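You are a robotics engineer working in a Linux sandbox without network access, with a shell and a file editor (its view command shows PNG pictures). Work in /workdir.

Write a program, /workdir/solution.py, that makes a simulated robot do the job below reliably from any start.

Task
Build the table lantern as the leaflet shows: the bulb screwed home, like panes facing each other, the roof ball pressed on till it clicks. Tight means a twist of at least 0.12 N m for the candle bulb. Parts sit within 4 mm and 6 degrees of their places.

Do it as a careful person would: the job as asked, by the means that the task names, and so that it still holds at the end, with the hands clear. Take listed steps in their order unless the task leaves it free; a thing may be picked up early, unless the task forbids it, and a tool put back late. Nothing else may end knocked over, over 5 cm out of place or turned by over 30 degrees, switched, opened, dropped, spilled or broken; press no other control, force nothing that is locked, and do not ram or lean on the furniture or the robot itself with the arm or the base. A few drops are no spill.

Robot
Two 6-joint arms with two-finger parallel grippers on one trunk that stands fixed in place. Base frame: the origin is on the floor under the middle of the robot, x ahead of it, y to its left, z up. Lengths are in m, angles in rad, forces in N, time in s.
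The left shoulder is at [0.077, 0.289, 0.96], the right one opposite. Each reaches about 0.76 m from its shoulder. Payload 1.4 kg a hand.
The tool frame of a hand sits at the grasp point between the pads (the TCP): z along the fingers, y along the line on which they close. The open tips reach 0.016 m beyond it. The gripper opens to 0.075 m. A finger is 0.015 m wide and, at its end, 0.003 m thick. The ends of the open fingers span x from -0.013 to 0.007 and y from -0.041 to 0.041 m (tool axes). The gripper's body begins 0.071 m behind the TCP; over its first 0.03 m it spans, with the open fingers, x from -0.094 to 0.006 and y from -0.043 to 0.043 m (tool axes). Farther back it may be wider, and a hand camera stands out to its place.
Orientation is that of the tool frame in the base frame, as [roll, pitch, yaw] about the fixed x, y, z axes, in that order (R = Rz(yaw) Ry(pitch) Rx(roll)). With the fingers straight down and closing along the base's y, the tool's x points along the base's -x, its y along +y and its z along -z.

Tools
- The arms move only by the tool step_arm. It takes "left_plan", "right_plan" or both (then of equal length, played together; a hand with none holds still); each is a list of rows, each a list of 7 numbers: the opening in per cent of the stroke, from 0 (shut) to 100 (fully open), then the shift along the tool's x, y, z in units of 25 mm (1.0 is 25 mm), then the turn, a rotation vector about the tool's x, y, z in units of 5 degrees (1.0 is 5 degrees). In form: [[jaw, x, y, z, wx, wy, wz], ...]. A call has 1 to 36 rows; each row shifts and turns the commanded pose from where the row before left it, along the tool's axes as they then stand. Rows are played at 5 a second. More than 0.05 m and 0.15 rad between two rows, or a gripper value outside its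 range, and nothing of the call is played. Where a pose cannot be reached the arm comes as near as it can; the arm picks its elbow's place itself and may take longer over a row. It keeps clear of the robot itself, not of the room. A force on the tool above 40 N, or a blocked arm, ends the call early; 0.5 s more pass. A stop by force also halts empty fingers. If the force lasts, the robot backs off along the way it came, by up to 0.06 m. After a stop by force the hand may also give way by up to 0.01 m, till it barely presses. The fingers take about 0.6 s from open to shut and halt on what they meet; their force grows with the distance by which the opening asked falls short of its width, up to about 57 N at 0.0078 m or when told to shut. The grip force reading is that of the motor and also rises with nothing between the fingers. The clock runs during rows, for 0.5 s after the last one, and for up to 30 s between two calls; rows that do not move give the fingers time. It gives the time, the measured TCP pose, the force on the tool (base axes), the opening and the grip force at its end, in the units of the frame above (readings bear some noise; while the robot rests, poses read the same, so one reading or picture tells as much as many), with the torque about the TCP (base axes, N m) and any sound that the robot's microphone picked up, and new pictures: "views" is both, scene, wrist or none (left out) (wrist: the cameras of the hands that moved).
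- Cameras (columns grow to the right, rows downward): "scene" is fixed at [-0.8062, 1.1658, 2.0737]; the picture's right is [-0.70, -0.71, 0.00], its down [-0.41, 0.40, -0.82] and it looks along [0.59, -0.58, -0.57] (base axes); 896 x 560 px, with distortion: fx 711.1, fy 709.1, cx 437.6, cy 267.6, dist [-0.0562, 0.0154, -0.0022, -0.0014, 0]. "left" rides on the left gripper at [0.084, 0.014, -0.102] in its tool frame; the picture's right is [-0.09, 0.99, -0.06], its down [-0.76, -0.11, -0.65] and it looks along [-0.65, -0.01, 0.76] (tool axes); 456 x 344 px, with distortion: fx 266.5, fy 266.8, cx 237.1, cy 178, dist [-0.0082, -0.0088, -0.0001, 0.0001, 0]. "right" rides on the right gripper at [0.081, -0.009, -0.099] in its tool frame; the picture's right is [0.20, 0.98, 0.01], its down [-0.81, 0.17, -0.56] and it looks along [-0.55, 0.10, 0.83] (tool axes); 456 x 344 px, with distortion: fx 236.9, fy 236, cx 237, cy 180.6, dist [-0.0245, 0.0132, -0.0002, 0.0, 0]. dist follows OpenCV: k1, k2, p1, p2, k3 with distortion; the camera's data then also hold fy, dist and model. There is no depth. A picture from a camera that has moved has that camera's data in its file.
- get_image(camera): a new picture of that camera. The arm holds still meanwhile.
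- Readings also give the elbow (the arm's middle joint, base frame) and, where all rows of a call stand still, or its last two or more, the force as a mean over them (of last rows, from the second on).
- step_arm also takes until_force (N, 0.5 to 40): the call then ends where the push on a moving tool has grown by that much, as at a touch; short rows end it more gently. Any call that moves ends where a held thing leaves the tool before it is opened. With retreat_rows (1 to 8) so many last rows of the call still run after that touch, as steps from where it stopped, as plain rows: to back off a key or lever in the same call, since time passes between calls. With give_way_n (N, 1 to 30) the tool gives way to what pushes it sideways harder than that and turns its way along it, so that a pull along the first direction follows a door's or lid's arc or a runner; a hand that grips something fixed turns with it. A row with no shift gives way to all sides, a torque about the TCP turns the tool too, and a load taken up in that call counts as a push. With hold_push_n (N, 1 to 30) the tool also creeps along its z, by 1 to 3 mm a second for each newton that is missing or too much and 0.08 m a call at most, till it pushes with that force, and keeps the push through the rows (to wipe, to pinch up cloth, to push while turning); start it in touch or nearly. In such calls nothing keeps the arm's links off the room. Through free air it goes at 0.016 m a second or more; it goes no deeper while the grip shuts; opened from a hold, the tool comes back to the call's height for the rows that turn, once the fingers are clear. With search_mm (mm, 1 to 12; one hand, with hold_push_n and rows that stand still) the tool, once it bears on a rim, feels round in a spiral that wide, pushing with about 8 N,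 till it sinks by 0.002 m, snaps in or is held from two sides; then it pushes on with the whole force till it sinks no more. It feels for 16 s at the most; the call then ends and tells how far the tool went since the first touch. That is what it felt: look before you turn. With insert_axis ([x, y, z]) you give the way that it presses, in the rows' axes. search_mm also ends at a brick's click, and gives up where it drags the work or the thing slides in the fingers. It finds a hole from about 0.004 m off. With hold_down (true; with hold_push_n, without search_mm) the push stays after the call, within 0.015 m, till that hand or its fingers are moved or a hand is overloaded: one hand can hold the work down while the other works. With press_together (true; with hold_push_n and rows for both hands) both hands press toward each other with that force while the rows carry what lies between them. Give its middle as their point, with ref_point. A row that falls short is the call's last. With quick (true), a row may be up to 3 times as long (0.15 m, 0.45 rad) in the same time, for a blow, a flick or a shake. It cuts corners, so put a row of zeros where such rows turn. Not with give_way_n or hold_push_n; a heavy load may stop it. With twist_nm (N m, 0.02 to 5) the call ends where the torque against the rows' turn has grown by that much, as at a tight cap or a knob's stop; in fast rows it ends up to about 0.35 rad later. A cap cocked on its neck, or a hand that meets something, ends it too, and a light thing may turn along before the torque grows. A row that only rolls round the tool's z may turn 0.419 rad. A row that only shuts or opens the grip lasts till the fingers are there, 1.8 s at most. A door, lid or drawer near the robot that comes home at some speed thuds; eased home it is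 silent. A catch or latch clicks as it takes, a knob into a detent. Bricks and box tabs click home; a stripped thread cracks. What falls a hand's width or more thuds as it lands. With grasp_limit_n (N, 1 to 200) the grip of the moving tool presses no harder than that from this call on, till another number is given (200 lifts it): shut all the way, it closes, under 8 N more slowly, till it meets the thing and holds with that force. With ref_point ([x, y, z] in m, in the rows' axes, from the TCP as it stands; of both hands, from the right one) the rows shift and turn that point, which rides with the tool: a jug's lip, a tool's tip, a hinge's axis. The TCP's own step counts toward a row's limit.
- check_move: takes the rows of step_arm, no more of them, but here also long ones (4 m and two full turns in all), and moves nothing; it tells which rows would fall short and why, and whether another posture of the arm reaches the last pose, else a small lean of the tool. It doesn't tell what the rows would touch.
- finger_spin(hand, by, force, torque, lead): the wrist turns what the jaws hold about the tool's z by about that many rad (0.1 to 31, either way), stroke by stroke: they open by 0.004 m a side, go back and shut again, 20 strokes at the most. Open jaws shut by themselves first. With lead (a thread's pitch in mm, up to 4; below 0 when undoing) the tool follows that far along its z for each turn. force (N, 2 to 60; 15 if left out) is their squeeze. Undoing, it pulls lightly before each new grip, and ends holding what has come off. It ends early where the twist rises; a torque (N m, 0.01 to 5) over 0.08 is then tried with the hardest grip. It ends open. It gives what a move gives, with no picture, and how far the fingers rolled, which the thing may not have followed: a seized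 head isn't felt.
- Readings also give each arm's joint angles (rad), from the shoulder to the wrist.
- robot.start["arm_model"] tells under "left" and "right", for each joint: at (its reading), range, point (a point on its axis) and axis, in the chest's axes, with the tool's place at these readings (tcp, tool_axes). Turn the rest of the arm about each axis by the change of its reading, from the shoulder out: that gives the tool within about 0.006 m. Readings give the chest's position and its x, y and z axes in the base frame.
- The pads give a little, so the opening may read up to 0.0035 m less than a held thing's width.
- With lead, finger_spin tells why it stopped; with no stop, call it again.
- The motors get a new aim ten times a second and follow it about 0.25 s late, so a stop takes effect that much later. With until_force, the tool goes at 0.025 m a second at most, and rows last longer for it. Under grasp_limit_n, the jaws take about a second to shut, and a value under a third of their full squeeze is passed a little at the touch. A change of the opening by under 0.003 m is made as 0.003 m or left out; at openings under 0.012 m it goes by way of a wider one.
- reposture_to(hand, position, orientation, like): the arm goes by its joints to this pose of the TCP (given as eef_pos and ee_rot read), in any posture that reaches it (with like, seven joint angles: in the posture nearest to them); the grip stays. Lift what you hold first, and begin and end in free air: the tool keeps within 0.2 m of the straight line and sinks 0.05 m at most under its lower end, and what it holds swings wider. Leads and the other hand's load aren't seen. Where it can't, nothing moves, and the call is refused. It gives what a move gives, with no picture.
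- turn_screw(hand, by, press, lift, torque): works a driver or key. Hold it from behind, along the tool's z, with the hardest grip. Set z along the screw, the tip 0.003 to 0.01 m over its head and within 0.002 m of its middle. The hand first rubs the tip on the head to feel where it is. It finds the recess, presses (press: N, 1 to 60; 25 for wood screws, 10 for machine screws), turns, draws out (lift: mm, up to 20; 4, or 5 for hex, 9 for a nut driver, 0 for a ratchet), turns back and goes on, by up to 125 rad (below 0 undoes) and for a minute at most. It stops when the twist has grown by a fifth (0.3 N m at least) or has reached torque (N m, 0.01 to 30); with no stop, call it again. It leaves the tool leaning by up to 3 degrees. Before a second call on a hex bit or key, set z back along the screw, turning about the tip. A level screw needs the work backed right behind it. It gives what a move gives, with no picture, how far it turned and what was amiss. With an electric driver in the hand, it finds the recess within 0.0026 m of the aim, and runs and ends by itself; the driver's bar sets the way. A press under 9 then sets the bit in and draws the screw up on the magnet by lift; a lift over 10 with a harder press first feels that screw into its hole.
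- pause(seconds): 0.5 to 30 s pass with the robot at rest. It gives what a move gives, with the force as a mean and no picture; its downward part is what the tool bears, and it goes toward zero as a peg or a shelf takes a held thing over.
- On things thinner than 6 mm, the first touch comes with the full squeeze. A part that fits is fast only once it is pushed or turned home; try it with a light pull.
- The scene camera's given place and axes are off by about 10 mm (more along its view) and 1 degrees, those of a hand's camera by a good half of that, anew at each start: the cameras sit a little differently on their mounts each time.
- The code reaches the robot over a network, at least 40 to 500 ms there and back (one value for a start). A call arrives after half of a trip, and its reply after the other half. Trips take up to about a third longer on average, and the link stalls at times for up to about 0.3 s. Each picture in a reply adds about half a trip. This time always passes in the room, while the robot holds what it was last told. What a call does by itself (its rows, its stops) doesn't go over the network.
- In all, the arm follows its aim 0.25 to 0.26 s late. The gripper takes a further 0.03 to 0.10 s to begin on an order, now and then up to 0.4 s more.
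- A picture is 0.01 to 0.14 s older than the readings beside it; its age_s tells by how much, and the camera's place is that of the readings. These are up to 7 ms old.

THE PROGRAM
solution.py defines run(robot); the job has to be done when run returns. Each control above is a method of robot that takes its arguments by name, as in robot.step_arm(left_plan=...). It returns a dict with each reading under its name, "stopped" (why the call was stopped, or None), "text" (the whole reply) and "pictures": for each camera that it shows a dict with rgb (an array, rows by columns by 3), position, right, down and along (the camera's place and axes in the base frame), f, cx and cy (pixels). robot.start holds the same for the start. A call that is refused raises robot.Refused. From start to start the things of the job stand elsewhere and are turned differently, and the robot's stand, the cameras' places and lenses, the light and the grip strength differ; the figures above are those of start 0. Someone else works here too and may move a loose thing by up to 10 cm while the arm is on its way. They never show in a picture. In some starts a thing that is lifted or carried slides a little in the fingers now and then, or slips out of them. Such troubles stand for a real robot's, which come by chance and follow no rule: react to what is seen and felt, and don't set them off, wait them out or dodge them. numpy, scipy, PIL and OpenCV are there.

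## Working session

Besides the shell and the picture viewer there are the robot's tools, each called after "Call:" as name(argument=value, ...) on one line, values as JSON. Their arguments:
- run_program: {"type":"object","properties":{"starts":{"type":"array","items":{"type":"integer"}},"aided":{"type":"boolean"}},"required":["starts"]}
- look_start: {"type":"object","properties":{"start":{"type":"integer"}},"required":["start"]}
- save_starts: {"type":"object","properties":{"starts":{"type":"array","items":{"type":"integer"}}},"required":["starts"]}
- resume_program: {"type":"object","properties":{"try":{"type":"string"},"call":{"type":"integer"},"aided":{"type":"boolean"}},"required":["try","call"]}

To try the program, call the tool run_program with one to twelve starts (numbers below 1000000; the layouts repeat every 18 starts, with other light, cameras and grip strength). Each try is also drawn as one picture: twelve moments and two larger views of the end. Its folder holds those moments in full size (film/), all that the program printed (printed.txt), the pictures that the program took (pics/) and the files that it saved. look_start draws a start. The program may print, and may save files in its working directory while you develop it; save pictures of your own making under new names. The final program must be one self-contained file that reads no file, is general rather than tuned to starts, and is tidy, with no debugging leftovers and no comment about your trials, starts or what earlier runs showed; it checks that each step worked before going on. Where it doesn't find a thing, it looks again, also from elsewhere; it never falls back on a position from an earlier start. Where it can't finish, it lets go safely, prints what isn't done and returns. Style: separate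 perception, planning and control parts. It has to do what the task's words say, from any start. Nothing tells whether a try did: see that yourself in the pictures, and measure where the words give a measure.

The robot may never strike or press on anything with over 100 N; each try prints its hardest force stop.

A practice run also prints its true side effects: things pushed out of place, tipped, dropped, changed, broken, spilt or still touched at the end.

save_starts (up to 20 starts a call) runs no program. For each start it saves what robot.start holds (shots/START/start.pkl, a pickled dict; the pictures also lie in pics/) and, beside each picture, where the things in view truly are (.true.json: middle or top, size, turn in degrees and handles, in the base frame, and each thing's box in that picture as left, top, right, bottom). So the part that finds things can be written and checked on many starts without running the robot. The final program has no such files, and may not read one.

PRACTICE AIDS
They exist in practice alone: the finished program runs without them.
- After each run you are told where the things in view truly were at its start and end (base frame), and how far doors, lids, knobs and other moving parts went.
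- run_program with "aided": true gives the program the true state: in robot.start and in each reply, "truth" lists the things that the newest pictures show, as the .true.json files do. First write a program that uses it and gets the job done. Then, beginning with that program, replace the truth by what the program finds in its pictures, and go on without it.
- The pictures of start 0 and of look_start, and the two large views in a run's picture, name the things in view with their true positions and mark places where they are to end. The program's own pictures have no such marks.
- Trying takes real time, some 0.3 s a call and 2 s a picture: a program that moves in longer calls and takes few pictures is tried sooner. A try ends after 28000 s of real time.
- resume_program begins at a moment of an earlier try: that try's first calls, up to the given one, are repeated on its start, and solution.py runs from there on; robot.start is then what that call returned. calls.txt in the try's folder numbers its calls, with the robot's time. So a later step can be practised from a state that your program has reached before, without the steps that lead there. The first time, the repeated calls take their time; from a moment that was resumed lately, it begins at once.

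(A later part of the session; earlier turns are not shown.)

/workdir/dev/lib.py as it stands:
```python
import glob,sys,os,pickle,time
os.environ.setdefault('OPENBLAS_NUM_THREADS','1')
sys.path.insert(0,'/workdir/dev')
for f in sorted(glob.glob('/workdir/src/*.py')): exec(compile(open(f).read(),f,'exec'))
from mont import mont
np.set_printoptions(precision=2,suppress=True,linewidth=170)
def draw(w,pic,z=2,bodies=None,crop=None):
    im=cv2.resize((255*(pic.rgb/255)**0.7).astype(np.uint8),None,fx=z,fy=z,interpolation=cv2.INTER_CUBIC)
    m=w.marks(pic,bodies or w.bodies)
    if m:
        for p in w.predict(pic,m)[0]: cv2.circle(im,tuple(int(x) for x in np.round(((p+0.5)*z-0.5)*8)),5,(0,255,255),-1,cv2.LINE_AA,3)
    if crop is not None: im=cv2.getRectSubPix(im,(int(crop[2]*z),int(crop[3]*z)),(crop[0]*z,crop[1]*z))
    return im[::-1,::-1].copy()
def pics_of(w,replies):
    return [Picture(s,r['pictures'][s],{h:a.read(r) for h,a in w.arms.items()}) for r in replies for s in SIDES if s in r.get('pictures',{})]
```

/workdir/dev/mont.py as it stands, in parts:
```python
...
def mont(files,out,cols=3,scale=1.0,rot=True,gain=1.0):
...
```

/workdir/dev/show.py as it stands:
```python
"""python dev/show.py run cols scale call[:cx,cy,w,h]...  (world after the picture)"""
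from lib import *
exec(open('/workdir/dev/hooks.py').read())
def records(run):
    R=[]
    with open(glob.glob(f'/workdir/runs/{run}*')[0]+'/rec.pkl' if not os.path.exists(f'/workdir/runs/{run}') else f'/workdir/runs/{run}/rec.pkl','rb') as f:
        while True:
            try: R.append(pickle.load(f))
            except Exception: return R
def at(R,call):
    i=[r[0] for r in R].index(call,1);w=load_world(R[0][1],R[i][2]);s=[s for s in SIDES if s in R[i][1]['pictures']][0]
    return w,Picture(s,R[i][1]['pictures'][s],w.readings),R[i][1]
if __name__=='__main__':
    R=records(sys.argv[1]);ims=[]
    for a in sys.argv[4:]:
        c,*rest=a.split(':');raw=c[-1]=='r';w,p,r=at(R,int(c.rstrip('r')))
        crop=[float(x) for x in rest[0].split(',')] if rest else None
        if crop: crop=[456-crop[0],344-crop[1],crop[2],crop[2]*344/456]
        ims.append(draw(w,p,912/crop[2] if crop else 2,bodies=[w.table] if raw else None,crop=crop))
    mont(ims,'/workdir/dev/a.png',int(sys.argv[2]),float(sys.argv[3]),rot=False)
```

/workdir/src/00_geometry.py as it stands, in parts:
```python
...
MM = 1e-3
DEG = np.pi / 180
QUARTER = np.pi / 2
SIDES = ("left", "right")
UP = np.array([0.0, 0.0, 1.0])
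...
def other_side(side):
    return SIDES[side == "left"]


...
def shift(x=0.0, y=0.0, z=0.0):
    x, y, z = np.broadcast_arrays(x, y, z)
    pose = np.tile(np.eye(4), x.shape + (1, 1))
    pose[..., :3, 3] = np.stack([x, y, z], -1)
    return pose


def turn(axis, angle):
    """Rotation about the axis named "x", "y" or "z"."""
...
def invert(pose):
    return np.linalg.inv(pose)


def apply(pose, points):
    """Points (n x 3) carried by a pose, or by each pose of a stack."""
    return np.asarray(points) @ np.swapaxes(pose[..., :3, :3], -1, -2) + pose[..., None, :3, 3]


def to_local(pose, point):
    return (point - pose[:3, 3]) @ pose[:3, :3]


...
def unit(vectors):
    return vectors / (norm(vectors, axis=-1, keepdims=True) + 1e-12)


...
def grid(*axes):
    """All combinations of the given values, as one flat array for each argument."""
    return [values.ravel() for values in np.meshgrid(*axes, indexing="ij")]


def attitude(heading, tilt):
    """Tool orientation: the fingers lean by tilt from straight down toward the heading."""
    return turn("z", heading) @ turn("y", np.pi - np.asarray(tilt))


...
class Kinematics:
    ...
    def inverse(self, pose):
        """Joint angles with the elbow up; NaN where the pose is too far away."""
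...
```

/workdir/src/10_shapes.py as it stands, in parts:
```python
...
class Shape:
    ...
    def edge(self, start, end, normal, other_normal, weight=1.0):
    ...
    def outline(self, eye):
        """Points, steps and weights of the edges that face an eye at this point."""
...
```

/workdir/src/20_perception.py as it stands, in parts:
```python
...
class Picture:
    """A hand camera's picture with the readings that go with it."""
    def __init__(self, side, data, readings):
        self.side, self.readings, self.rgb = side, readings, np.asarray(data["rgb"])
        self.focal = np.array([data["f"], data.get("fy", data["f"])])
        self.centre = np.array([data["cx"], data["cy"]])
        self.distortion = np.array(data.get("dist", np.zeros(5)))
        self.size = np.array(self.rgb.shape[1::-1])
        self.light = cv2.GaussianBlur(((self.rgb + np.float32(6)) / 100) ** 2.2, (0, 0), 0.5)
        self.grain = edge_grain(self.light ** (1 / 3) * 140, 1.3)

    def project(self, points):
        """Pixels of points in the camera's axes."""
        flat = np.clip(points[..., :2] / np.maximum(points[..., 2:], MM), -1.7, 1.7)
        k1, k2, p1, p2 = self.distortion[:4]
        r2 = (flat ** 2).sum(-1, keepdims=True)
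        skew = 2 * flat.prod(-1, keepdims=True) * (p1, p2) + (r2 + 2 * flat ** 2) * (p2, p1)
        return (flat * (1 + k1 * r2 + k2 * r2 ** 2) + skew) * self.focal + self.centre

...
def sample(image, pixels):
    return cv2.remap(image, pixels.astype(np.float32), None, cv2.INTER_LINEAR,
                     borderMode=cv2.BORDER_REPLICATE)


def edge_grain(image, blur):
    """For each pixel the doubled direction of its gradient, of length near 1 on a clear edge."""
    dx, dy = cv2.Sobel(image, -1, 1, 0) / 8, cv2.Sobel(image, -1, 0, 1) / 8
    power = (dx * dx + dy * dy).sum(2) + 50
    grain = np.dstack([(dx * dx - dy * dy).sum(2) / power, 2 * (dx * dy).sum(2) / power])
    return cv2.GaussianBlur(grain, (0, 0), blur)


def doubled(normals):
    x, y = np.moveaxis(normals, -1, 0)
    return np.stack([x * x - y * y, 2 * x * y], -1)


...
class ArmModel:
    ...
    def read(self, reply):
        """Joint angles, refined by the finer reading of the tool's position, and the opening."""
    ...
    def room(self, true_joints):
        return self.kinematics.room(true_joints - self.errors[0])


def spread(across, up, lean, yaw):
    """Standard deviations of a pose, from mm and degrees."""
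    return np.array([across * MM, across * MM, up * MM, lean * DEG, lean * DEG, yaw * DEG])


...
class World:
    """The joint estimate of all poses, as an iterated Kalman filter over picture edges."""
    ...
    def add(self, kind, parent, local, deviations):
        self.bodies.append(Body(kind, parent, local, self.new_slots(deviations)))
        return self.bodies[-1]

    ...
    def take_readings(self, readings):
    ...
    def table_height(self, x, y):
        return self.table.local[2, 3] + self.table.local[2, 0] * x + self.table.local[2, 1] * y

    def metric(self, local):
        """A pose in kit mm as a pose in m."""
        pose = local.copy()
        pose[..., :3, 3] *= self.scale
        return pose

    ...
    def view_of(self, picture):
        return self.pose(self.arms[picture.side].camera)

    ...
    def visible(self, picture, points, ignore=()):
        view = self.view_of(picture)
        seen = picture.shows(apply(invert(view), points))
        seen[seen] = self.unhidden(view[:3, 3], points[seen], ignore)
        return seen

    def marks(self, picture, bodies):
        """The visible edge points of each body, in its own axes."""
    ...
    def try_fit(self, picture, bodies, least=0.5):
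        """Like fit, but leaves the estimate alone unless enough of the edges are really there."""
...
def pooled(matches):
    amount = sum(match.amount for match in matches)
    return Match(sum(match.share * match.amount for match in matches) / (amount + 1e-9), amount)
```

Call:
run_program(starts=[12,13,14,15,16,17], aided=true)

```text
start 12: the program ran to its end; ended at 87 s after 31 calls; force stops 0; side effects: none; picture: runs/026_start12/film.png
truly, at the start (base frame, m): lantern plinth middle [0.536, -0.225, 0.762], turned 126.0 degrees; grooved post middle [0.583, 0.059, 0.81], turned -149.0 degrees; grooved post middle [0.607, 0.018, 0.81], turned -59.0 degrees; grooved post middle [0.632, -0.023, 0.81], turned 121.0 degrees; grooved post middle [0.656, -0.064, 0.81], turned -149.0 degrees; lantern pane middle [0.32, -0.233, 0.795], turned 31.0 degrees; lantern pane middle [0.36, -0.3, 0.795], turned 31.0 degrees; lantern pane middle [0.296, -0.192, 0.795], turned 31.0 degrees; lantern pane middle [0.342, -0.269, 0.795], turned 31.0 degrees; top frame middle [0.398, -0.041, 0.738], turned -36.0 degrees; copper roof middle [0.222, -0.104, 0.763], turned -149.0 degrees; candle bulb middle [0.551, 0.112, 0.784], turned 31.0 degrees; roof ball middle [0.439, -0.31, 0.742], turned -84.0 degrees; black neck sleeve middle [0.219, -0.336, 0.739], turned -122.0 degrees; glazed ball middle [0.12, -0.382, 0.754], turned -152.0 degrees; linen shade middle [0.194, -0.515, 0.779], turned -131.0 degrees
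truly, at the end (base frame, m): lantern plinth middle [0.536, -0.225, 0.762], turned 126.0 degrees; grooved post middle [0.583, 0.059, 0.81], turned -149.0 degrees; grooved post middle [0.607, 0.018, 0.81], turned -59.0 degrees; grooved post middle [0.632, -0.023, 0.81], turned 121.0 degrees; grooved post middle [0.656, -0.064, 0.81], turned -149.0 degrees; lantern pane middle [0.32, -0.233, 0.795], turned 31.0 degrees; lantern pane middle [0.36, -0.3, 0.795], turned 31.0 degrees; lantern pane middle [0.296, -0.192, 0.795], turned 31.0 degrees; lantern pane middle [0.342, -0.269, 0.795], turned 31.0 degrees; top frame middle [0.398, -0.041, 0.738], turned -36.0 degrees; copper roof middle [0.222, -0.104, 0.763], turned -149.0 degrees; candle bulb middle [0.551, 0.112, 0.784], turned 31.0 degrees; roof ball middle [0.439, -0.31, 0.742], turned -84.0 degrees; linen shade middle [0.194, -0.515, 0.779], turned -131.0 degrees; black neck sleeve middle [0.219, -0.336, 0.739], turned -122.0 degrees; glazed ball middle [0.12, -0.382, 0.754], turned -152.0 degrees

start 13: the program ran to its end; ended at 85 s after 31 calls; force stops 0; side effects: none; picture: runs/026_start13/film.png
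truly, at the start (base frame, m): lantern plinth middle [0.498, -0.049, 0.773], turned -102.0 degrees; grooved post middle [0.357, 0.095, 0.825], turned -99.0 degrees; grooved post middle [0.408, 0.087, 0.825], turned -9.0 degrees; grooved post middle [0.458, 0.079, 0.825], turned 171.0 degrees; grooved post middle [0.508, 0.07, 0.825], turned -99.0 degrees; lantern pane middle [0.364, -0.286, 0.808], turned -99.0 degrees; lantern pane middle [0.458, -0.301, 0.808], turned -99.0 degrees; lantern pane middle [0.414, -0.294, 0.808], turned -99.0 degrees; lantern pane middle [0.496, -0.307, 0.808], turned -99.0 degrees; top frame middle [0.311, -0.076, 0.748], turned -102.0 degrees; copper roof middle [0.278, -0.247, 0.774], turned -109.0 degrees; candle bulb middle [0.292, 0.105, 0.797], turned 81.0 degrees; roof ball middle [0.52, -0.206, 0.752], turned -38.0 degrees; black neck sleeve middle [0.459, -0.445, 0.749], turned -110.0 degrees; glazed ball middle [0.35, -0.55, 0.765], turned -118.0 degrees; brass-footed lampholder middle [0.447, -0.594, 0.762], turned 104.0 degrees
truly, at the end (base frame, m): lantern plinth middle [0.498, -0.049, 0.773], turned -102.0 degrees; grooved post middle [0.357, 0.095, 0.825], turned -99.0 degrees; grooved post middle [0.408, 0.087, 0.825], turned -9.0 degrees; grooved post middle [0.458, 0.079, 0.825], turned 171.0 degrees; grooved post middle [0.508, 0.07, 0.825], turned -99.0 degrees; lantern pane middle [0.364, -0.286, 0.808], turned -99.0 degrees; lantern pane middle [0.458, -0.301, 0.808], turned -99.0 degrees; lantern pane middle [0.414, -0.294, 0.808], turned -99.0 degrees; lantern pane middle [0.496, -0.307, 0.808], turned -99.0 degrees; top frame middle [0.311, -0.076, 0.748], turned -102.0 degrees; copper roof middle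 [0.278, -0.247, 0.774], turned -109.0 degrees; candle bulb middle [0.292, 0.105, 0.797], turned 81.0 degrees; roof ball middle [0.52, -0.206, 0.752], turned -38.0 degrees; glazed ball middle [0.35, -0.55, 0.765], turned -118.0 degrees; black neck sleeve middle [0.459, -0.445, 0.749], turned -110.0 degrees; brass-footed lampholder middle [0.447, -0.594, 0.762], turned 104.0 degrees
truly, parts that move: white spares box right lid wing turns from 90 (shut) to 0 (open) degrees: 0 at the start, 0 to 0 on the way, 0 at the end

start 14: the program ran to its end; ended at 80 s after 31 calls; force stops 0; side effects: none; picture: runs/026_start14/film.png
truly, at the start (base frame, m): lantern plinth middle [0.504, 0.065, 0.773], turned -158.0 degrees; grooved post middle [0.34, 0.168, 0.821], turned -88.0 degrees; grooved post middle [0.387, 0.17, 0.821], turned 2.0 degrees; grooved post middle [0.434, 0.172, 0.821], turned -178.0 degrees; grooved post middle [0.481, 0.174, 0.821], turned -88.0 degrees; lantern pane middle [0.553, -0.199, 0.805], turned 92.0 degrees; lantern pane middle [0.511, -0.2, 0.805], turned -88.0 degrees; lantern pane middle [0.47, -0.202, 0.805], turned -88.0 degrees; lantern pane middle [0.424, -0.204, 0.805], turned 92.0 degrees; top frame middle [0.319, 0.049, 0.75], turned -87.0 degrees; copper roof middle [0.331, -0.2, 0.774], turned -75.0 degrees; candle bulb middle [0.278, 0.165, 0.794], turned 92.0 degrees; roof ball middle [0.576, -0.093, 0.753], turned -43.0 degrees; glazed ball middle [0.435, -0.417, 0.764], turned -74.0 degrees; black neck sleeve middle [0.518, -0.359, 0.75], turned -38.0 degrees; brass-footed lampholder middle [0.549, -0.498, 0.765], turned 57.0 degrees
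truly, at the end (base frame, m): lantern plinth middle [0.504, 0.065, 0.773], turned -158.0 degrees; grooved post middle [0.34, 0.168, 0.821], turned -88.0 degrees; grooved post middle [0.387, 0.17, 0.821], turned 2.0 degrees; grooved post middle [0.434, 0.172, 0.821], turned -178.0 degrees; grooved post middle [0.481, 0.174, 0.821], turned -88.0 degrees; lantern pane middle [0.553, -0.199, 0.805], turned 92.0 degrees; lantern pane middle [0.511, -0.2, 0.805], turned -88.0 degrees; lantern pane middle [0.47, -0.202, 0.805], turned -88.0 degrees; lantern pane middle [0.424, -0.204, 0.805], turned 92.0 degrees; top frame middle [0.319, 0.049, 0.75], turned -87.0 degrees; copper roof middle [0.331, -0.2, 0.774], turned -75.0 degrees; candle bulb middle [0.278, 0.165, 0.794], turned 92.0 degrees; roof ball middle [0.576, -0.093, 0.753], turned -43.0 degrees; glazed ball middle [0.435, -0.417, 0.764], turned -74.0 degrees; black neck sleeve middle [0.518, -0.359, 0.75], turned -38.0 degrees; brass-footed lampholder middle [0.549, -0.498, 0.765], turned 57.0 degrees

start 15: the program ran to its end; ended at 92 s after 31 calls; force stops 0; side effects: none; picture: runs/026_start15/film.png
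truly, at the start (base frame, m): lantern plinth middle [0.51, -0.034, 0.772], turned 160.0 degrees; grooved post middle [0.325, 0.136, 0.825], turned -88.0 degrees; grooved post middle [0.376, 0.138, 0.825], turned 2.0 degrees; grooved post middle [0.428, 0.14, 0.825], turned -178.0 degrees; grooved post middle [0.479, 0.142, 0.825], turned -88.0 degrees; lantern pane middle [0.406, -0.236, 0.808], turned -88.0 degrees; lantern pane middle [0.502, -0.232, 0.808], turned -88.0 degrees; lantern pane middle [0.457, -0.234, 0.808], turned -88.0 degrees; lantern pane middle [0.541, -0.23, 0.808], turned -88.0 degrees; top frame middle [0.302, 0.001, 0.747], turned -175.0 degrees; copper roof middle [0.299, -0.202, 0.773], turned 24.0 degrees; candle bulb middle [0.257, 0.133, 0.796], turned 92.0 degrees; roof ball middle [0.615, -0.183, 0.751], turned -37.0 degrees; bulb packet middle [0.534, 0.531, 0.758], turned -28.0 degrees; white spares box right lid wing middle [0.458, 0.686, 0.742], turned to 0.0 degrees (shut 90.0, open 0.0); glazed ball middle [0.419, -0.48, 0.762], turned -39.0 degrees
truly, at the end (base frame, m): lantern plinth middle [0.51, -0.034, 0.772], turned 160.0 degrees; grooved post middle [0.325, 0.136, 0.825], turned -88.0 degrees; grooved post middle [0.376, 0.138, 0.825], turned 2.0 degrees; grooved post middle [0.428, 0.14, 0.825], turned -178.0 degrees; grooved post middle [0.479, 0.142, 0.825], turned -88.0 degrees; lantern pane middle [0.406, -0.236, 0.808], turned -88.0 degrees; lantern pane middle [0.502, -0.232, 0.808], turned -88.0 degrees; lantern pane middle [0.457, -0.234, 0.808], turned -88.0 degrees; lantern pane middle [0.541, -0.23, 0.808], turned -88.0 degrees; top frame middle [0.302, 0.001, 0.747], turned -175.0 degrees; copper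 roof middle [0.299, -0.202, 0.773], turned 24.0 degrees; candle bulb middle [0.257, 0.133, 0.796], turned 92.0 degrees; roof ball middle [0.615, -0.183, 0.751], turned -37.0 degrees; glazed ball middle [0.419, -0.48, 0.762], turned -39.0 degrees; black neck sleeve middle [0.505, -0.424, 0.748], turned -128.0 degrees; brass foot cup middle [0.458, -0.559, 0.746], turned -63.0 degrees
truly, parts that move: white spares box right lid wing turns from 90 (shut) to 0 (open) degrees: 0 at the start, 0 to 0 on the way, 0 at the end; white spares box lid flap turns from 90 (shut) to 0 (open) degrees: 0 at the start, 0 to 0 on the way, 0 at the end

start 16: the program ran to its end; ended at 89 s after 31 calls; force stops 0; side effects: none; picture: runs/026_start16/film.png
truly, at the start (base frame, m): lantern plinth middle [0.488, -0.131, 0.77], turned -26.0 degrees; grooved post middle [0.356, 0.065, 0.816], turned -98.0 degrees; grooved post middle [0.4, 0.059, 0.816], turned -8.0 degrees; grooved post middle [0.444, 0.053, 0.816], turned 172.0 degrees; grooved post middle [0.488, 0.047, 0.816], turned -98.0 degrees; lantern pane middle [0.458, -0.327, 0.801], turned -98.0 degrees; lantern pane middle [0.419, -0.322, 0.801], turned -98.0 degrees; lantern pane middle [0.496, -0.332, 0.801], turned -98.0 degrees; lantern pane middle [0.381, -0.316, 0.801], turned -98.0 degrees; top frame middle [0.301, -0.082, 0.748], turned -110.0 degrees; copper roof middle [0.278, -0.246, 0.771], turned -102.0 degrees; candle bulb middle [0.298, 0.073, 0.791], turned 82.0 degrees; roof ball middle [0.465, -0.013, 0.751], turned -123.0 degrees; black neck sleeve middle [0.369, -0.437, 0.749], turned -88.0 degrees; brass foot cup middle [0.346, -0.607, 0.749], turned -85.0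 degrees; glazed ball middle [0.432, -0.546, 0.765], turned -59.0 degrees
truly, at the end (base frame, m): lantern plinth middle [0.488, -0.131, 0.77], turned -26.0 degrees; grooved post middle [0.356, 0.065, 0.816], turned -98.0 degrees; grooved post middle [0.4, 0.059, 0.816], turned -8.0 degrees; grooved post middle [0.444, 0.053, 0.816], turned 172.0 degrees; grooved post middle [0.488, 0.047, 0.816], turned -98.0 degrees; lantern pane middle [0.458, -0.327, 0.801], turned -98.0 degrees; lantern pane middle [0.419, -0.322, 0.801], turned -98.0 degrees; lantern pane middle [0.496, -0.332, 0.801], turned -98.0 degrees; lantern pane middle [0.381, -0.316, 0.801], turned -98.0 degrees; top frame middle [0.301, -0.082, 0.748], turned -110.0 degrees; copper roof middle [0.278, -0.246, 0.771], turned -102.0 degrees; candle bulb middle [0.298, 0.073, 0.791], turned 82.0 degrees; black neck sleeve middle [0.369, -0.437, 0.749], turned -88.0 degrees; glazed ball middle [0.432, -0.546, 0.765], turned -59.0 degrees; brass foot cup middle [0.346, -0.607, 0.749], turned -85.0 degrees; brass-footed lampholder middle [0.44, -0.672, 0.763], turned 61.0 degrees
truly, parts that move: white spares box right lid wing turns from 90 (shut) to 0 (open) degrees: 0 at the start, 0 to 0 on the way, 0 at the end

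start 17: the program ran to its end; ended at 81 s after 31 calls; force stops 0; side effects: none; picture: runs/026_start17/film.png
truly, at the start (base frame, m): lantern plinth middle [0.58, 0.072, 0.763], turned 149.0 degrees; grooved post middle [0.553, 0.278, 0.814], turned -126.0 degrees; grooved post middle [0.593, 0.249, 0.814], turned -36.0 degrees; grooved post middle [0.633, 0.22, 0.814], turned 144.0 degrees; grooved post middle [0.673, 0.191, 0.814], turned -126.0 degrees; lantern pane middle [0.427, -0.094, 0.797], turned 54.0 degrees; lantern pane middle [0.387, -0.065, 0.797], turned 54.0 degrees; lantern pane middle [0.493, -0.141, 0.797], turned 54.0 degrees; lantern pane middle [0.463, -0.12, 0.797], turned 54.0 degrees; top frame middle [0.454, 0.191, 0.739], turned -128.0 degrees; copper roof middle [0.332, 0.026, 0.764], turned -146.0 degrees; candle bulb middle [0.5, 0.316, 0.786], turned 54.0 degrees; roof ball middle [0.456, -0.216, 0.742], turned -37.0 degrees; black neck sleeve middle [0.349, -0.222, 0.739], turned 179.0 degrees; glazed ball middle [0.332, -0.289, 0.754], turned -148.0 degrees; brass foot cup middle [0.223, -0.358, 0.738], turned -110.0 degrees
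truly, at the end (base frame, m): lantern plinth middle [0.58, 0.072, 0.763], turned 149.0 degrees; grooved post middle [0.553, 0.278, 0.814], turned -126.0 degrees; grooved post middle [0.593, 0.249, 0.814], turned -36.0 degrees; grooved post middle [0.633, 0.22, 0.814], turned 144.0 degrees; grooved post middle [0.673, 0.191, 0.814], turned -126.0 degrees; lantern pane middle [0.427, -0.094, 0.797], turned 54.0 degrees; lantern pane middle [0.387, -0.065, 0.797], turned 54.0 degrees; lantern pane middle [0.493, -0.141, 0.797], turned 54.0 degrees; lantern pane middle [0.463, -0.12, 0.797], turned 54.0 degrees; top frame middle [0.454, 0.191, 0.739], turned -128.0 degrees; copper roof middle [0.332, 0.026, 0.764], turned -146.0 degrees; candle bulb middle [0.5, 0.316, 0.786], turned 54.0 degrees; roof ball middle [0.456, -0.216, 0.742], turned -37.0 degrees; linen shade middle [0.444, -0.446, 0.778], turned -104.0 degrees; brass-footed lampholder middle [0.299, -0.389, 0.751], turned 71.0 degrees; glazed ball middle [0.332, -0.289, 0.754], turned -148.0 degrees
```

```bash
cd /workdir
cat > dev/sv.py <<'E'
from show import *
def survey_rec(s): return records('%s_start%d'%('025' if s<12 else '026',s))
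def survey_pics(s):
    R=survey_rec(s);w=World(R[0][1])
    P=pics_of(w,[R[0][1]])+[Picture(sd,r['pictures'][sd],d['readings']) for c,r,d in R[1:] for sd in SIDES if sd in r['pictures']]
    T={}
    for r in R:
        for t in r[1].get('truth') or []:
            if 'centre' in t: T[(t['name'],*np.round(t['centre'][:2],2))]=t
    return R[0][1],w,P,list(T.values())
if __name__=='__main__':
    st,w,P,T=survey_pics(int(sys.argv[1]));mont([p.rgb for p in P],'/workdir/dev/a.png',4,0.9)
E
python dev/sv.py 9
```

```text
(no output)
```

View /workdir/dev/a.png

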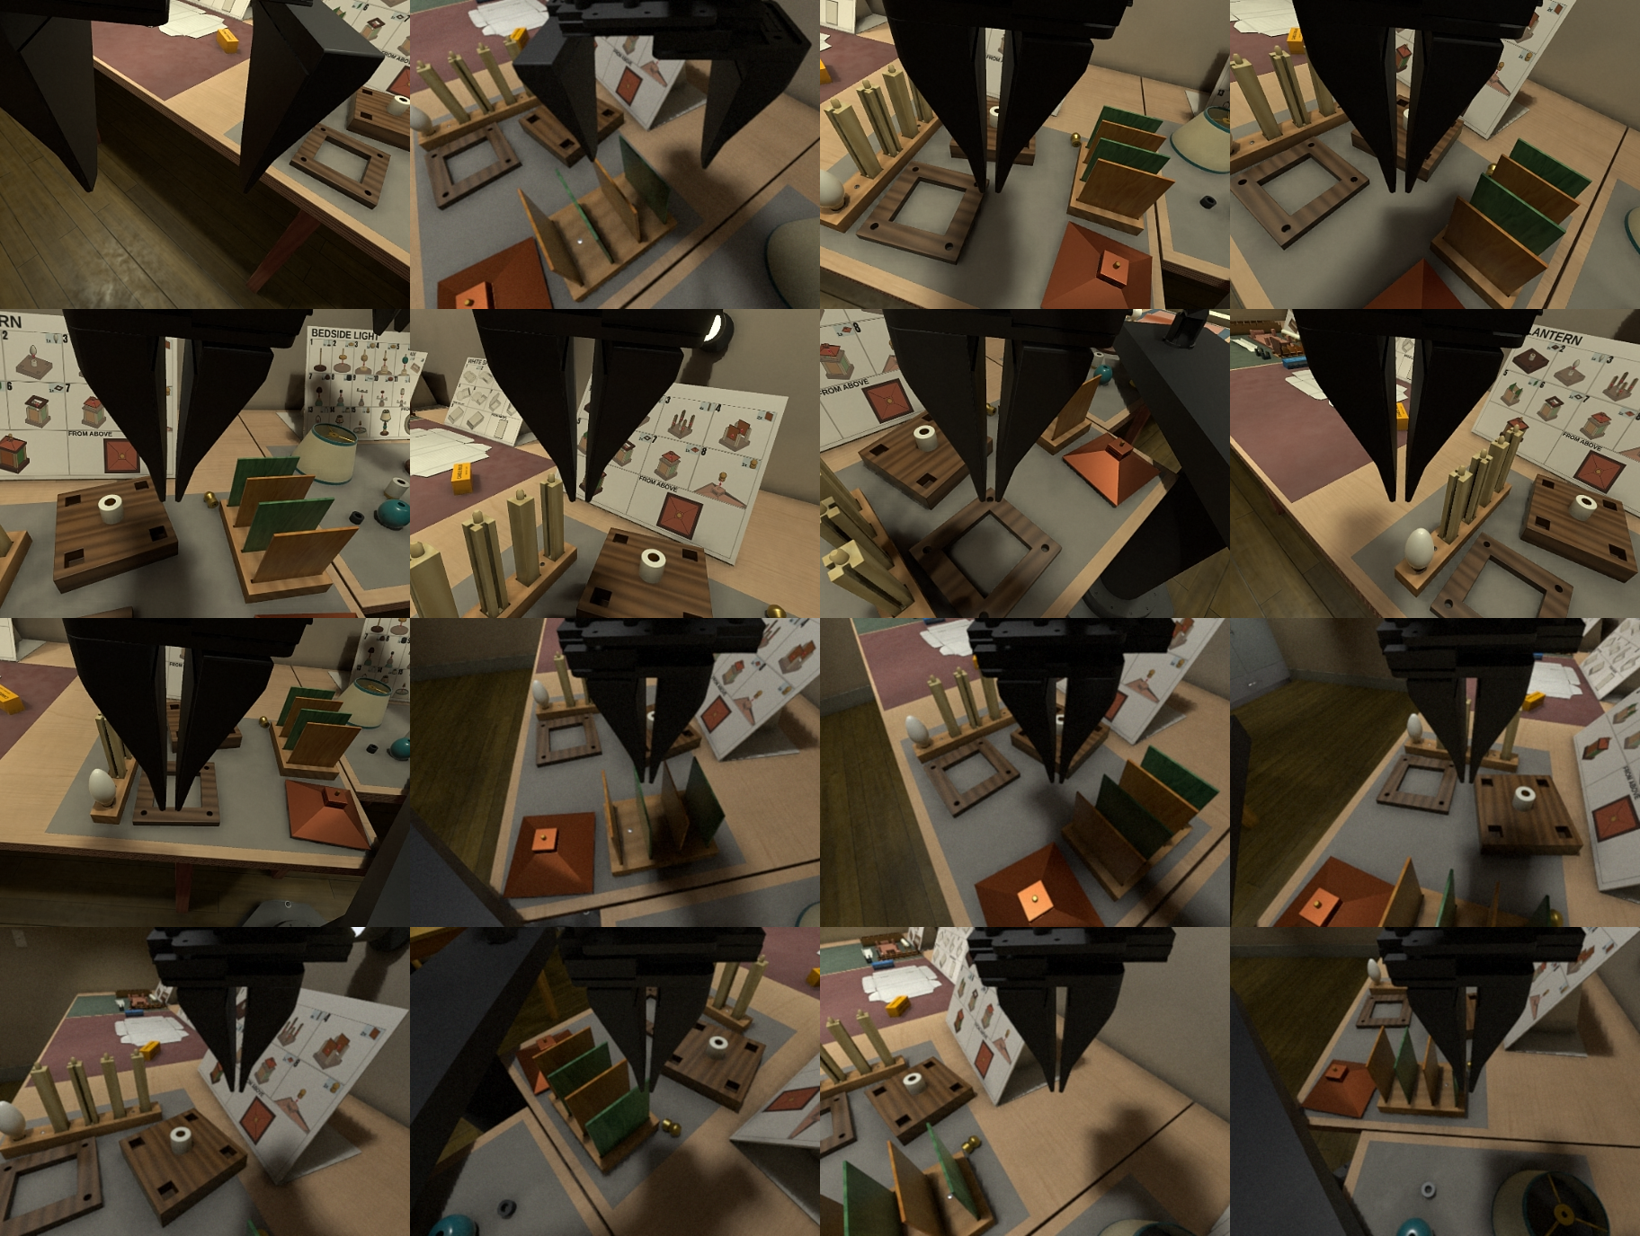

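```bash
cd /workdir && cat > src/25_search.py <<'E'


class Search:
    """Finds things on the table in a set of pictures, by their edges as seen from above."""

    CELL, ORIGIN, SHAPE = 2.5 * MM, np.array([0.08, -0.7]), (300, 520)

    def __init__(self, world, pictures):
        self.world, self.pictures = world, pictures
        self.spots = np.dstack(np.indices(self.SHAPE)) * self.CELL + self.ORIGIN

    def each(self, pictures=None):
        """The pictures, with the arms set back to where they were for each."""
        now = self.world.readings
        for picture in pictures or self.pictures:
            self.world.take_readings(picture.readings)
            yield picture
        self.world.take_readings(now)

    def from_above(self, level, feature, ignore=()):
        """The mean of a feature over the pictures, each laid flat at a level above the table."""
        points = np.dstack([self.spots, self.world.table_height(*self.spots.T).T + level])
        total, count = 0, 0.5
        for picture in self.each():
            coarse = points[2::4, 2::4]
            seen = self.world.visible(picture, coarse.reshape(-1, 3), ignore).reshape(coarse.shape[:2])
            seen = np.kron(seen, np.ones((4, 4), np.float32))[..., None]
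            pixels = picture.project(apply(invert(self.world.view_of(picture)), points))
            total, count = total + seen * feature(sample(picture.light, pixels)), count + seen
        return total / count

    def places(self, body, rest=np.eye(4), period=QUARTER, sizes=(1,), count=3):
        """The likeliest poses of a body that lies as in rest, but for its place and yaw."""
        world, family = self.world, self.world.family(body)
        rows = []
        for part in family:
            pose = world.metric(rest) @ invert(world.pose(body)) @ world.pose(part)
            points, steps, weights = part.shape.outline(to_local(pose, 100 * UP) / world.scale)
            rows.append(np.c_[apply(pose, points * world.scale), steps @ pose[:3, :3].T, weights])
        rows = np.concatenate(rows)
        rows = rows[abs(unit(rows[:, 3:6])[:, 2]) < 0.2]
        layers = np.round(rows[:, 2] / (8 * MM))
        layers = [rows[layers == layer] for layer in np.unique(layers) if (layers == layer).sum() > 8]
        grains = [self.from_above(layer[:, 2].mean(), edge_grain, family) for layer in layers]
        reach = int(norm(rows[:, :2], axis=1).max() * max(sizes) / self.CELL) + 2
        best, yaws = np.zeros(self.SHAPE), np.zeros(self.SHAPE)
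        for size, yaw in itertools.product(sizes, np.arange(0, period, 2 / reach)):
            score = 0
            for layer, grain in zip(layers, grains):
                points, steps = apply(turn("z", yaw), layer[:, :6].reshape(-1, 2, 3))[..., :2].swapaxes(0, 1)
                template = np.zeros((2 * reach + 1, 2 * reach + 1, 2), np.float32)
                cells = np.round(points * size / self.CELL).astype(int) + reach
                np.add.at(template, tuple(cells.T), -doubled(unit(steps)[:, ::-1]) * layer[:, 6:])
                padded = cv2.copyMakeBorder(grain, *[reach] * 4, cv2.BORDER_CONSTANT)
                score = score + cv2.matchTemplate(padded, template, cv2.TM_CCORR)
            yaws[score > best] = yaw
            best = np.maximum(best, score)
        peaks = np.argwhere(best >= np.maximum(cv2.dilate(best, np.ones((11, 11))), 1e-3))
        peaks = sorted(map(tuple, peaks), key=lambda cell: -best[cell])[:count]
        return [(best[cell] / rows[:, 6].sum(),
                 shift(*self.spots[cell]) @ turn("z", yaws[cell]) @ world.metric(rest)) for cell in peaks]

    def fit(self, bodies, first=None, most=None):
        """Fits bodies to the pictures, beginning with those that show most of them."""
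        amounts = {picture: sum(len(mark.points) for mark in self.world.marks(picture, bodies))
                   / norm((self.world.view_of(picture) - self.world.pose(bodies[0]))[:3, 3])
                   for picture in self.each()}
        order = sorted(self.pictures, key=lambda picture: (picture is not first, -amounts[picture]))
        return pooled([match for picture in self.each(order[:most])
                       for match in self.world.try_fit(picture, bodies).values()])
E
python - <<'E'
import re
p='/workdir/src/20_perception.py';s=open(p).read()
s=s.replace("self.grain = edge_grain(self.light ** (1 / 3) * 140, 1.3)","self.grain = edge_grain(self.light)")
s=s.replace('''def edge_grain(image, blur):
    """For each pixel the doubled direction of its gradient, of length near 1 on a clear edge."""
''','''def edge_grain(light):
    """For each pixel the doubled direction of its gradient, of length near 1 on a clear edge."""
    image = np.cbrt(light) * 140
''').replace("return cv2.GaussianBlur(grain, (0, 0), blur)","return cv2.GaussianBlur(grain, (0, 0), 1.3)")
open(p,'w').write(s)
E
cat > dev/t10.py <<'E'
from sv import *
for s in map(int,sys.argv[1:]):
    st,w,P,T=survey_pics(s);t0=time.time()
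    S=Search(w,P)
    for p in S.each(): w.try_fit(p,w.arms[p.side].fingers)
    f=w.add('frame',w.table,np.eye(4),spread(30,0,0,3));tr=[t for t in T if t['name']=='top frame'][0]
    out=[]
    for p in P:
        c=Search(w,[p]).places(f,sizes=(0.9,0.97,1.04,1.11),count=1)
        if c: out.append('%.2f/%d'%(c[0][0],norm(c[0][1][:2,3]-tr['centre'][:2])*1e3))
    print(s,'%.1fs'%(time.time()-t0),*out)
E
cd dev; (python t10.py 0 1 2 3 4 5 6 7 8 > /tmp/a.txt & python t10.py 9 10 11 12 13 14 15 16 17 > /tmp/b.txt; wait); cat /tmp/a.txt /tmp/b.txt
```

```text
0 60.9s 0.33/15 0.22/141 0.34/16 0.32/13 0.35/15 0.14/442 0.16/222 0.16/239 0.32/23 0.31/15 0.23/14 0.24/15 0.20/202 0.32/8 0.17/243 0.36/14
1 51.5s 0.29/12 0.22/20 0.28/12 0.29/6 0.27/13 0.14/286 0.16/139 0.14/461 0.27/36 0.26/11 0.18/12 0.16/184 0.17/477 0.31/26 0.19/225 0.29/34
2 50.5s 0.12/353 0.28/11 0.34/10 0.34/12 0.35/3 0.16/219 0.20/12 0.13/440 0.37/16 0.27/13 0.27/21 0.16/204 0.19/219 0.25/5 0.18/217 0.29/7
3 49.9s 0.11/583 0.17/191 0.31/14 0.19/14 0.22/172 0.12/413 0.18/15 0.10/407 0.27/15 0.30/13 0.22/13 0.19/9 0.14/214 0.29/7 0.15/219 0.34/13
4 56.5s 0.14/109 0.22/200 0.32/6 0.22/183 0.25/181 0.16/419 0.22/7 0.14/184 0.28/2 0.34/8 0.21/6 0.21/5 0.18/433 0.31/8 0.14/314 0.34/10
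5 61.0s 0.11/323 0.16/416 0.28/22 0.26/17 0.28/24 0.13/479 0.14/18 0.11/498 0.28/23 0.17/452 0.11/742 0.16/156 0.19/447 0.31/25 0.18/416 0.28/29
6 53.8s 0.28/6 0.16/260 0.25/218 0.24/4 0.23/213 0.16/410 0.24/15 0.16/195 0.26/199 0.33/11 0.28/10 0.28/13 0.15/357 0.23/235 0.14/604 0.33/14
7 52.7s 0.27/3 0.22/243 0.27/3 0.24/2 0.24/222 0.14/223 0.20/11 0.12/529 0.27/222 0.28/30 0.17/25 0.23/25 0.18/478 0.19/24 0.13/250 0.31/29
8 52.8s 0.14/479 0.23/180 0.16/350 0.16/94 0.15/333 0.12/484 0.12/117 0.14/880 0.14/110 0.18/191 0.13/190 0.13/472 0.16/399 0.13/6 0.13/193 0.17/3
9 61.5s 0.28/10 0.32/10 0.30/23 0.29/21 0.15/412 0.15/357 0.24/15 0.18/15 0.20/272 0.31/15 0.30/20 0.29/9 0.24/4 0.17/304 0.16/224 0.27/8
10 51.4s 0.25/31 0.23/33 0.26/271 0.23/30 0.18/24 0.15/212 0.23/246 0.30/20 0.22/250 0.24/259 0.25/33 0.21/23 0.18/183 0.17/268 0.14/199 0.20/257
11 49.0s 0.10/334 0.20/224 0.32/13 0.31/8 0.31/5 0.16/198 0.12/340 0.11/114 0.32/20 0.22/16 0.32/23 0.18/214 0.18/207 0.22/16 0.27/18 0.26/25
12 49.1s 0.12/237 0.28/33 0.36/38 0.29/29 0.32/30 0.15/345 0.19/191 0.13/215 0.33/41 0.23/14 0.22/6 0.20/12 0.15/229 0.24/25 0.22/31 0.24/34
13 55.8s 0.11/484 0.30/6 0.30/16 0.28/13 0.28/13 0.16/369 0.16/143 0.11/401 0.31/26 0.26/11 0.24/8 0.18/376 0.17/384 0.33/11 0.17/272 0.33/11
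14 59.3s 0.30/3 0.19/270 0.32/3 0.23/8 0.23/252 0.16/389 0.26/12 0.13/412 0.27/7 0.35/12 0.25/9 0.34/13 0.18/481 0.23/244 0.16/424 0.37/21
15 55.0s 0.12/122 0.36/21 0.33/6 0.20/5 0.21/178 0.15/276 0.26/19 0.11/400 0.27/162 0.35/19 0.21/17 0.18/22 0.19/431 0.31/18 0.16/287 0.34/19
16 51.1s 0.12/163 0.22/169 0.32/25 0.29/22 0.30/19 0.20/182 0.15/133 0.15/166 0.31/22 0.22/9 0.20/7 0.18/215 0.16/486 0.31/10 0.16/216 0.29/14
17 52.1s 0.28/6 0.25/18 0.32/4 0.32/6 0.15/289 0.17/178 0.24/4 0.28/11 0.24/194 0.29/19 0.29/17 0.28/19 0.16/139 0.16/401 0.19/313 0.23/22
```

```bash
cd /workdir/dev && cat > t11.py <<'E'
from sv import *
gx,gy=grid(np.arange(0.17,0.71,0.03),np.arange(-0.55,0.40,0.03));G=np.c_[gx,gy,np.full(len(gx),0.75)]
C=np.array(grid([0.22,0.28,0.34,0.4],[0.04,0.12,0.2,0.28,0.36],[0.98,1.03],np.arange(-120,61,20),[-35,-20,-5,10])).T
Q=[];ok=np.ones(len(C),bool)
for s in (0,9):
    st,w,P,T=survey_pics(s);q=np.zeros((len(C),len(G)))
    for side,g in (('left',1),('right',-1)):
        a=w.arms[side];J=a.kinematics.inverse(shift(C[:,0],g*C[:,1],C[:,2])@attitude(g*C[:,3]*DEG,C[:,4]*DEG));ok&=a.room(J)>0.17
        for i in np.flatnonzero(ok):
            w.take_readings({side:(J[i],0.004)});p=[p for p in P if p.side==side][0]
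            v=w.visible(p,G,w.family(w.arms[other_side(side)].hand));e=w.view_of(p)[:3,3]-G;d=norm(e,axis=1)
            q[i]+=v*np.minimum(e[:,2]/d*0.38/d,0.8)
    Q.append(q)
Q=np.concatenate(Q,1)*ok[:,None];print(ok.sum())
f=lambda c:(1-np.exp(-c/1.0)).mean(-1)
for n in (4,5,6):
    ch=[]
    for i in range(n): ch.append(f(Q[ch].sum(0)+Q).argmax())
    for r in range(4):
        for i in range(n): ch[i]=f(Q[ch[:i]+ch[i+1:]].sum(0)+Q).argmax()
    print(n,f(Q[ch].sum(0)));print(C[ch]);
np.set_printoptions(precision=1);print(Q[ch].sum(0)[:len(G)].reshape(len(set(gx)),-1)[::-2,::-2])
E
python t11.py
```

```text
266
4 0.8535418228094347
[[   0.28    0.2     1.03  -20.     10.  ]
 [   0.22    0.36    0.98  -20.     10.  ]
 [   0.28    0.12    1.03  -40.     10.  ]
 [   0.4     0.28    1.03 -120.    -35.  ]]
5 0.9063997180681361
[[   0.28    0.2     1.03  -20.     10.  ]
 [   0.22    0.36    0.98  -20.     10.  ]
 [   0.4     0.36    1.03 -100.    -35.  ]
 [   0.4     0.36    0.98 -100.     -5.  ]
 [   0.28    0.12    1.03  -40.     10.  ]]
6 0.9374117223064273
[[   0.28    0.2     1.03  -20.     10.  ]
 [   0.22    0.36    0.98  -20.     10.  ]
 [   0.4     0.36    0.98  -80.     -5.  ]
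 [   0.4     0.28    1.03 -120.    -35.  ]
 [   0.34    0.04    0.98   60.    -20.  ]
 [   0.4     0.36    1.03 -100.    -35.  ]]
[[2.3 2.9 2.6 2.5 2.6 1.9 1.7 1.2 0.9 2.1 2.5 2.6 2.9 2.9 1.5 1.1]
 [3.3 3.3 3.  2.8 3.8 3.3 3.  3.  2.8 2.7 2.9 3.  3.3 3.3 3.2 1.3]
 [3.6 3.7 3.3 3.8 3.6 3.7 4.5 3.5 3.6 3.1 3.2 3.3 3.7 3.6 3.5 1.9]
 [3.8 3.9 4.1 4.1 4.  3.9 4.4 4.4 3.8 4.4 3.5 3.9 3.9 3.8 3.6 1.9]
 [4.  4.1 4.2 3.6 3.4 4.1 4.  4.  3.8 3.4 2.8 3.6 3.9 3.9 3.6 2.1]
 [3.5 3.4 3.5 3.6 2.8 2.8 3.5 3.6 2.8 2.  2.  2.6 3.7 3.9 3.8 2.2]
 [4.  3.5 3.6 3.6 4.3 3.7 3.7 3.7 3.7 3.3 3.5 3.1 4.6 3.2 3.2 2.3]
 [3.7 3.8 2.6 2.9 4.4 4.3 4.3 3.9 3.2 2.9 3.1 3.1 3.8 3.6 3.5 2.5]
 [2.7 3.6 3.6 2.2 2.8 3.9 4.2 3.5 3.  2.9 2.2 3.6 3.6 3.5 2.1 1.2]]
```

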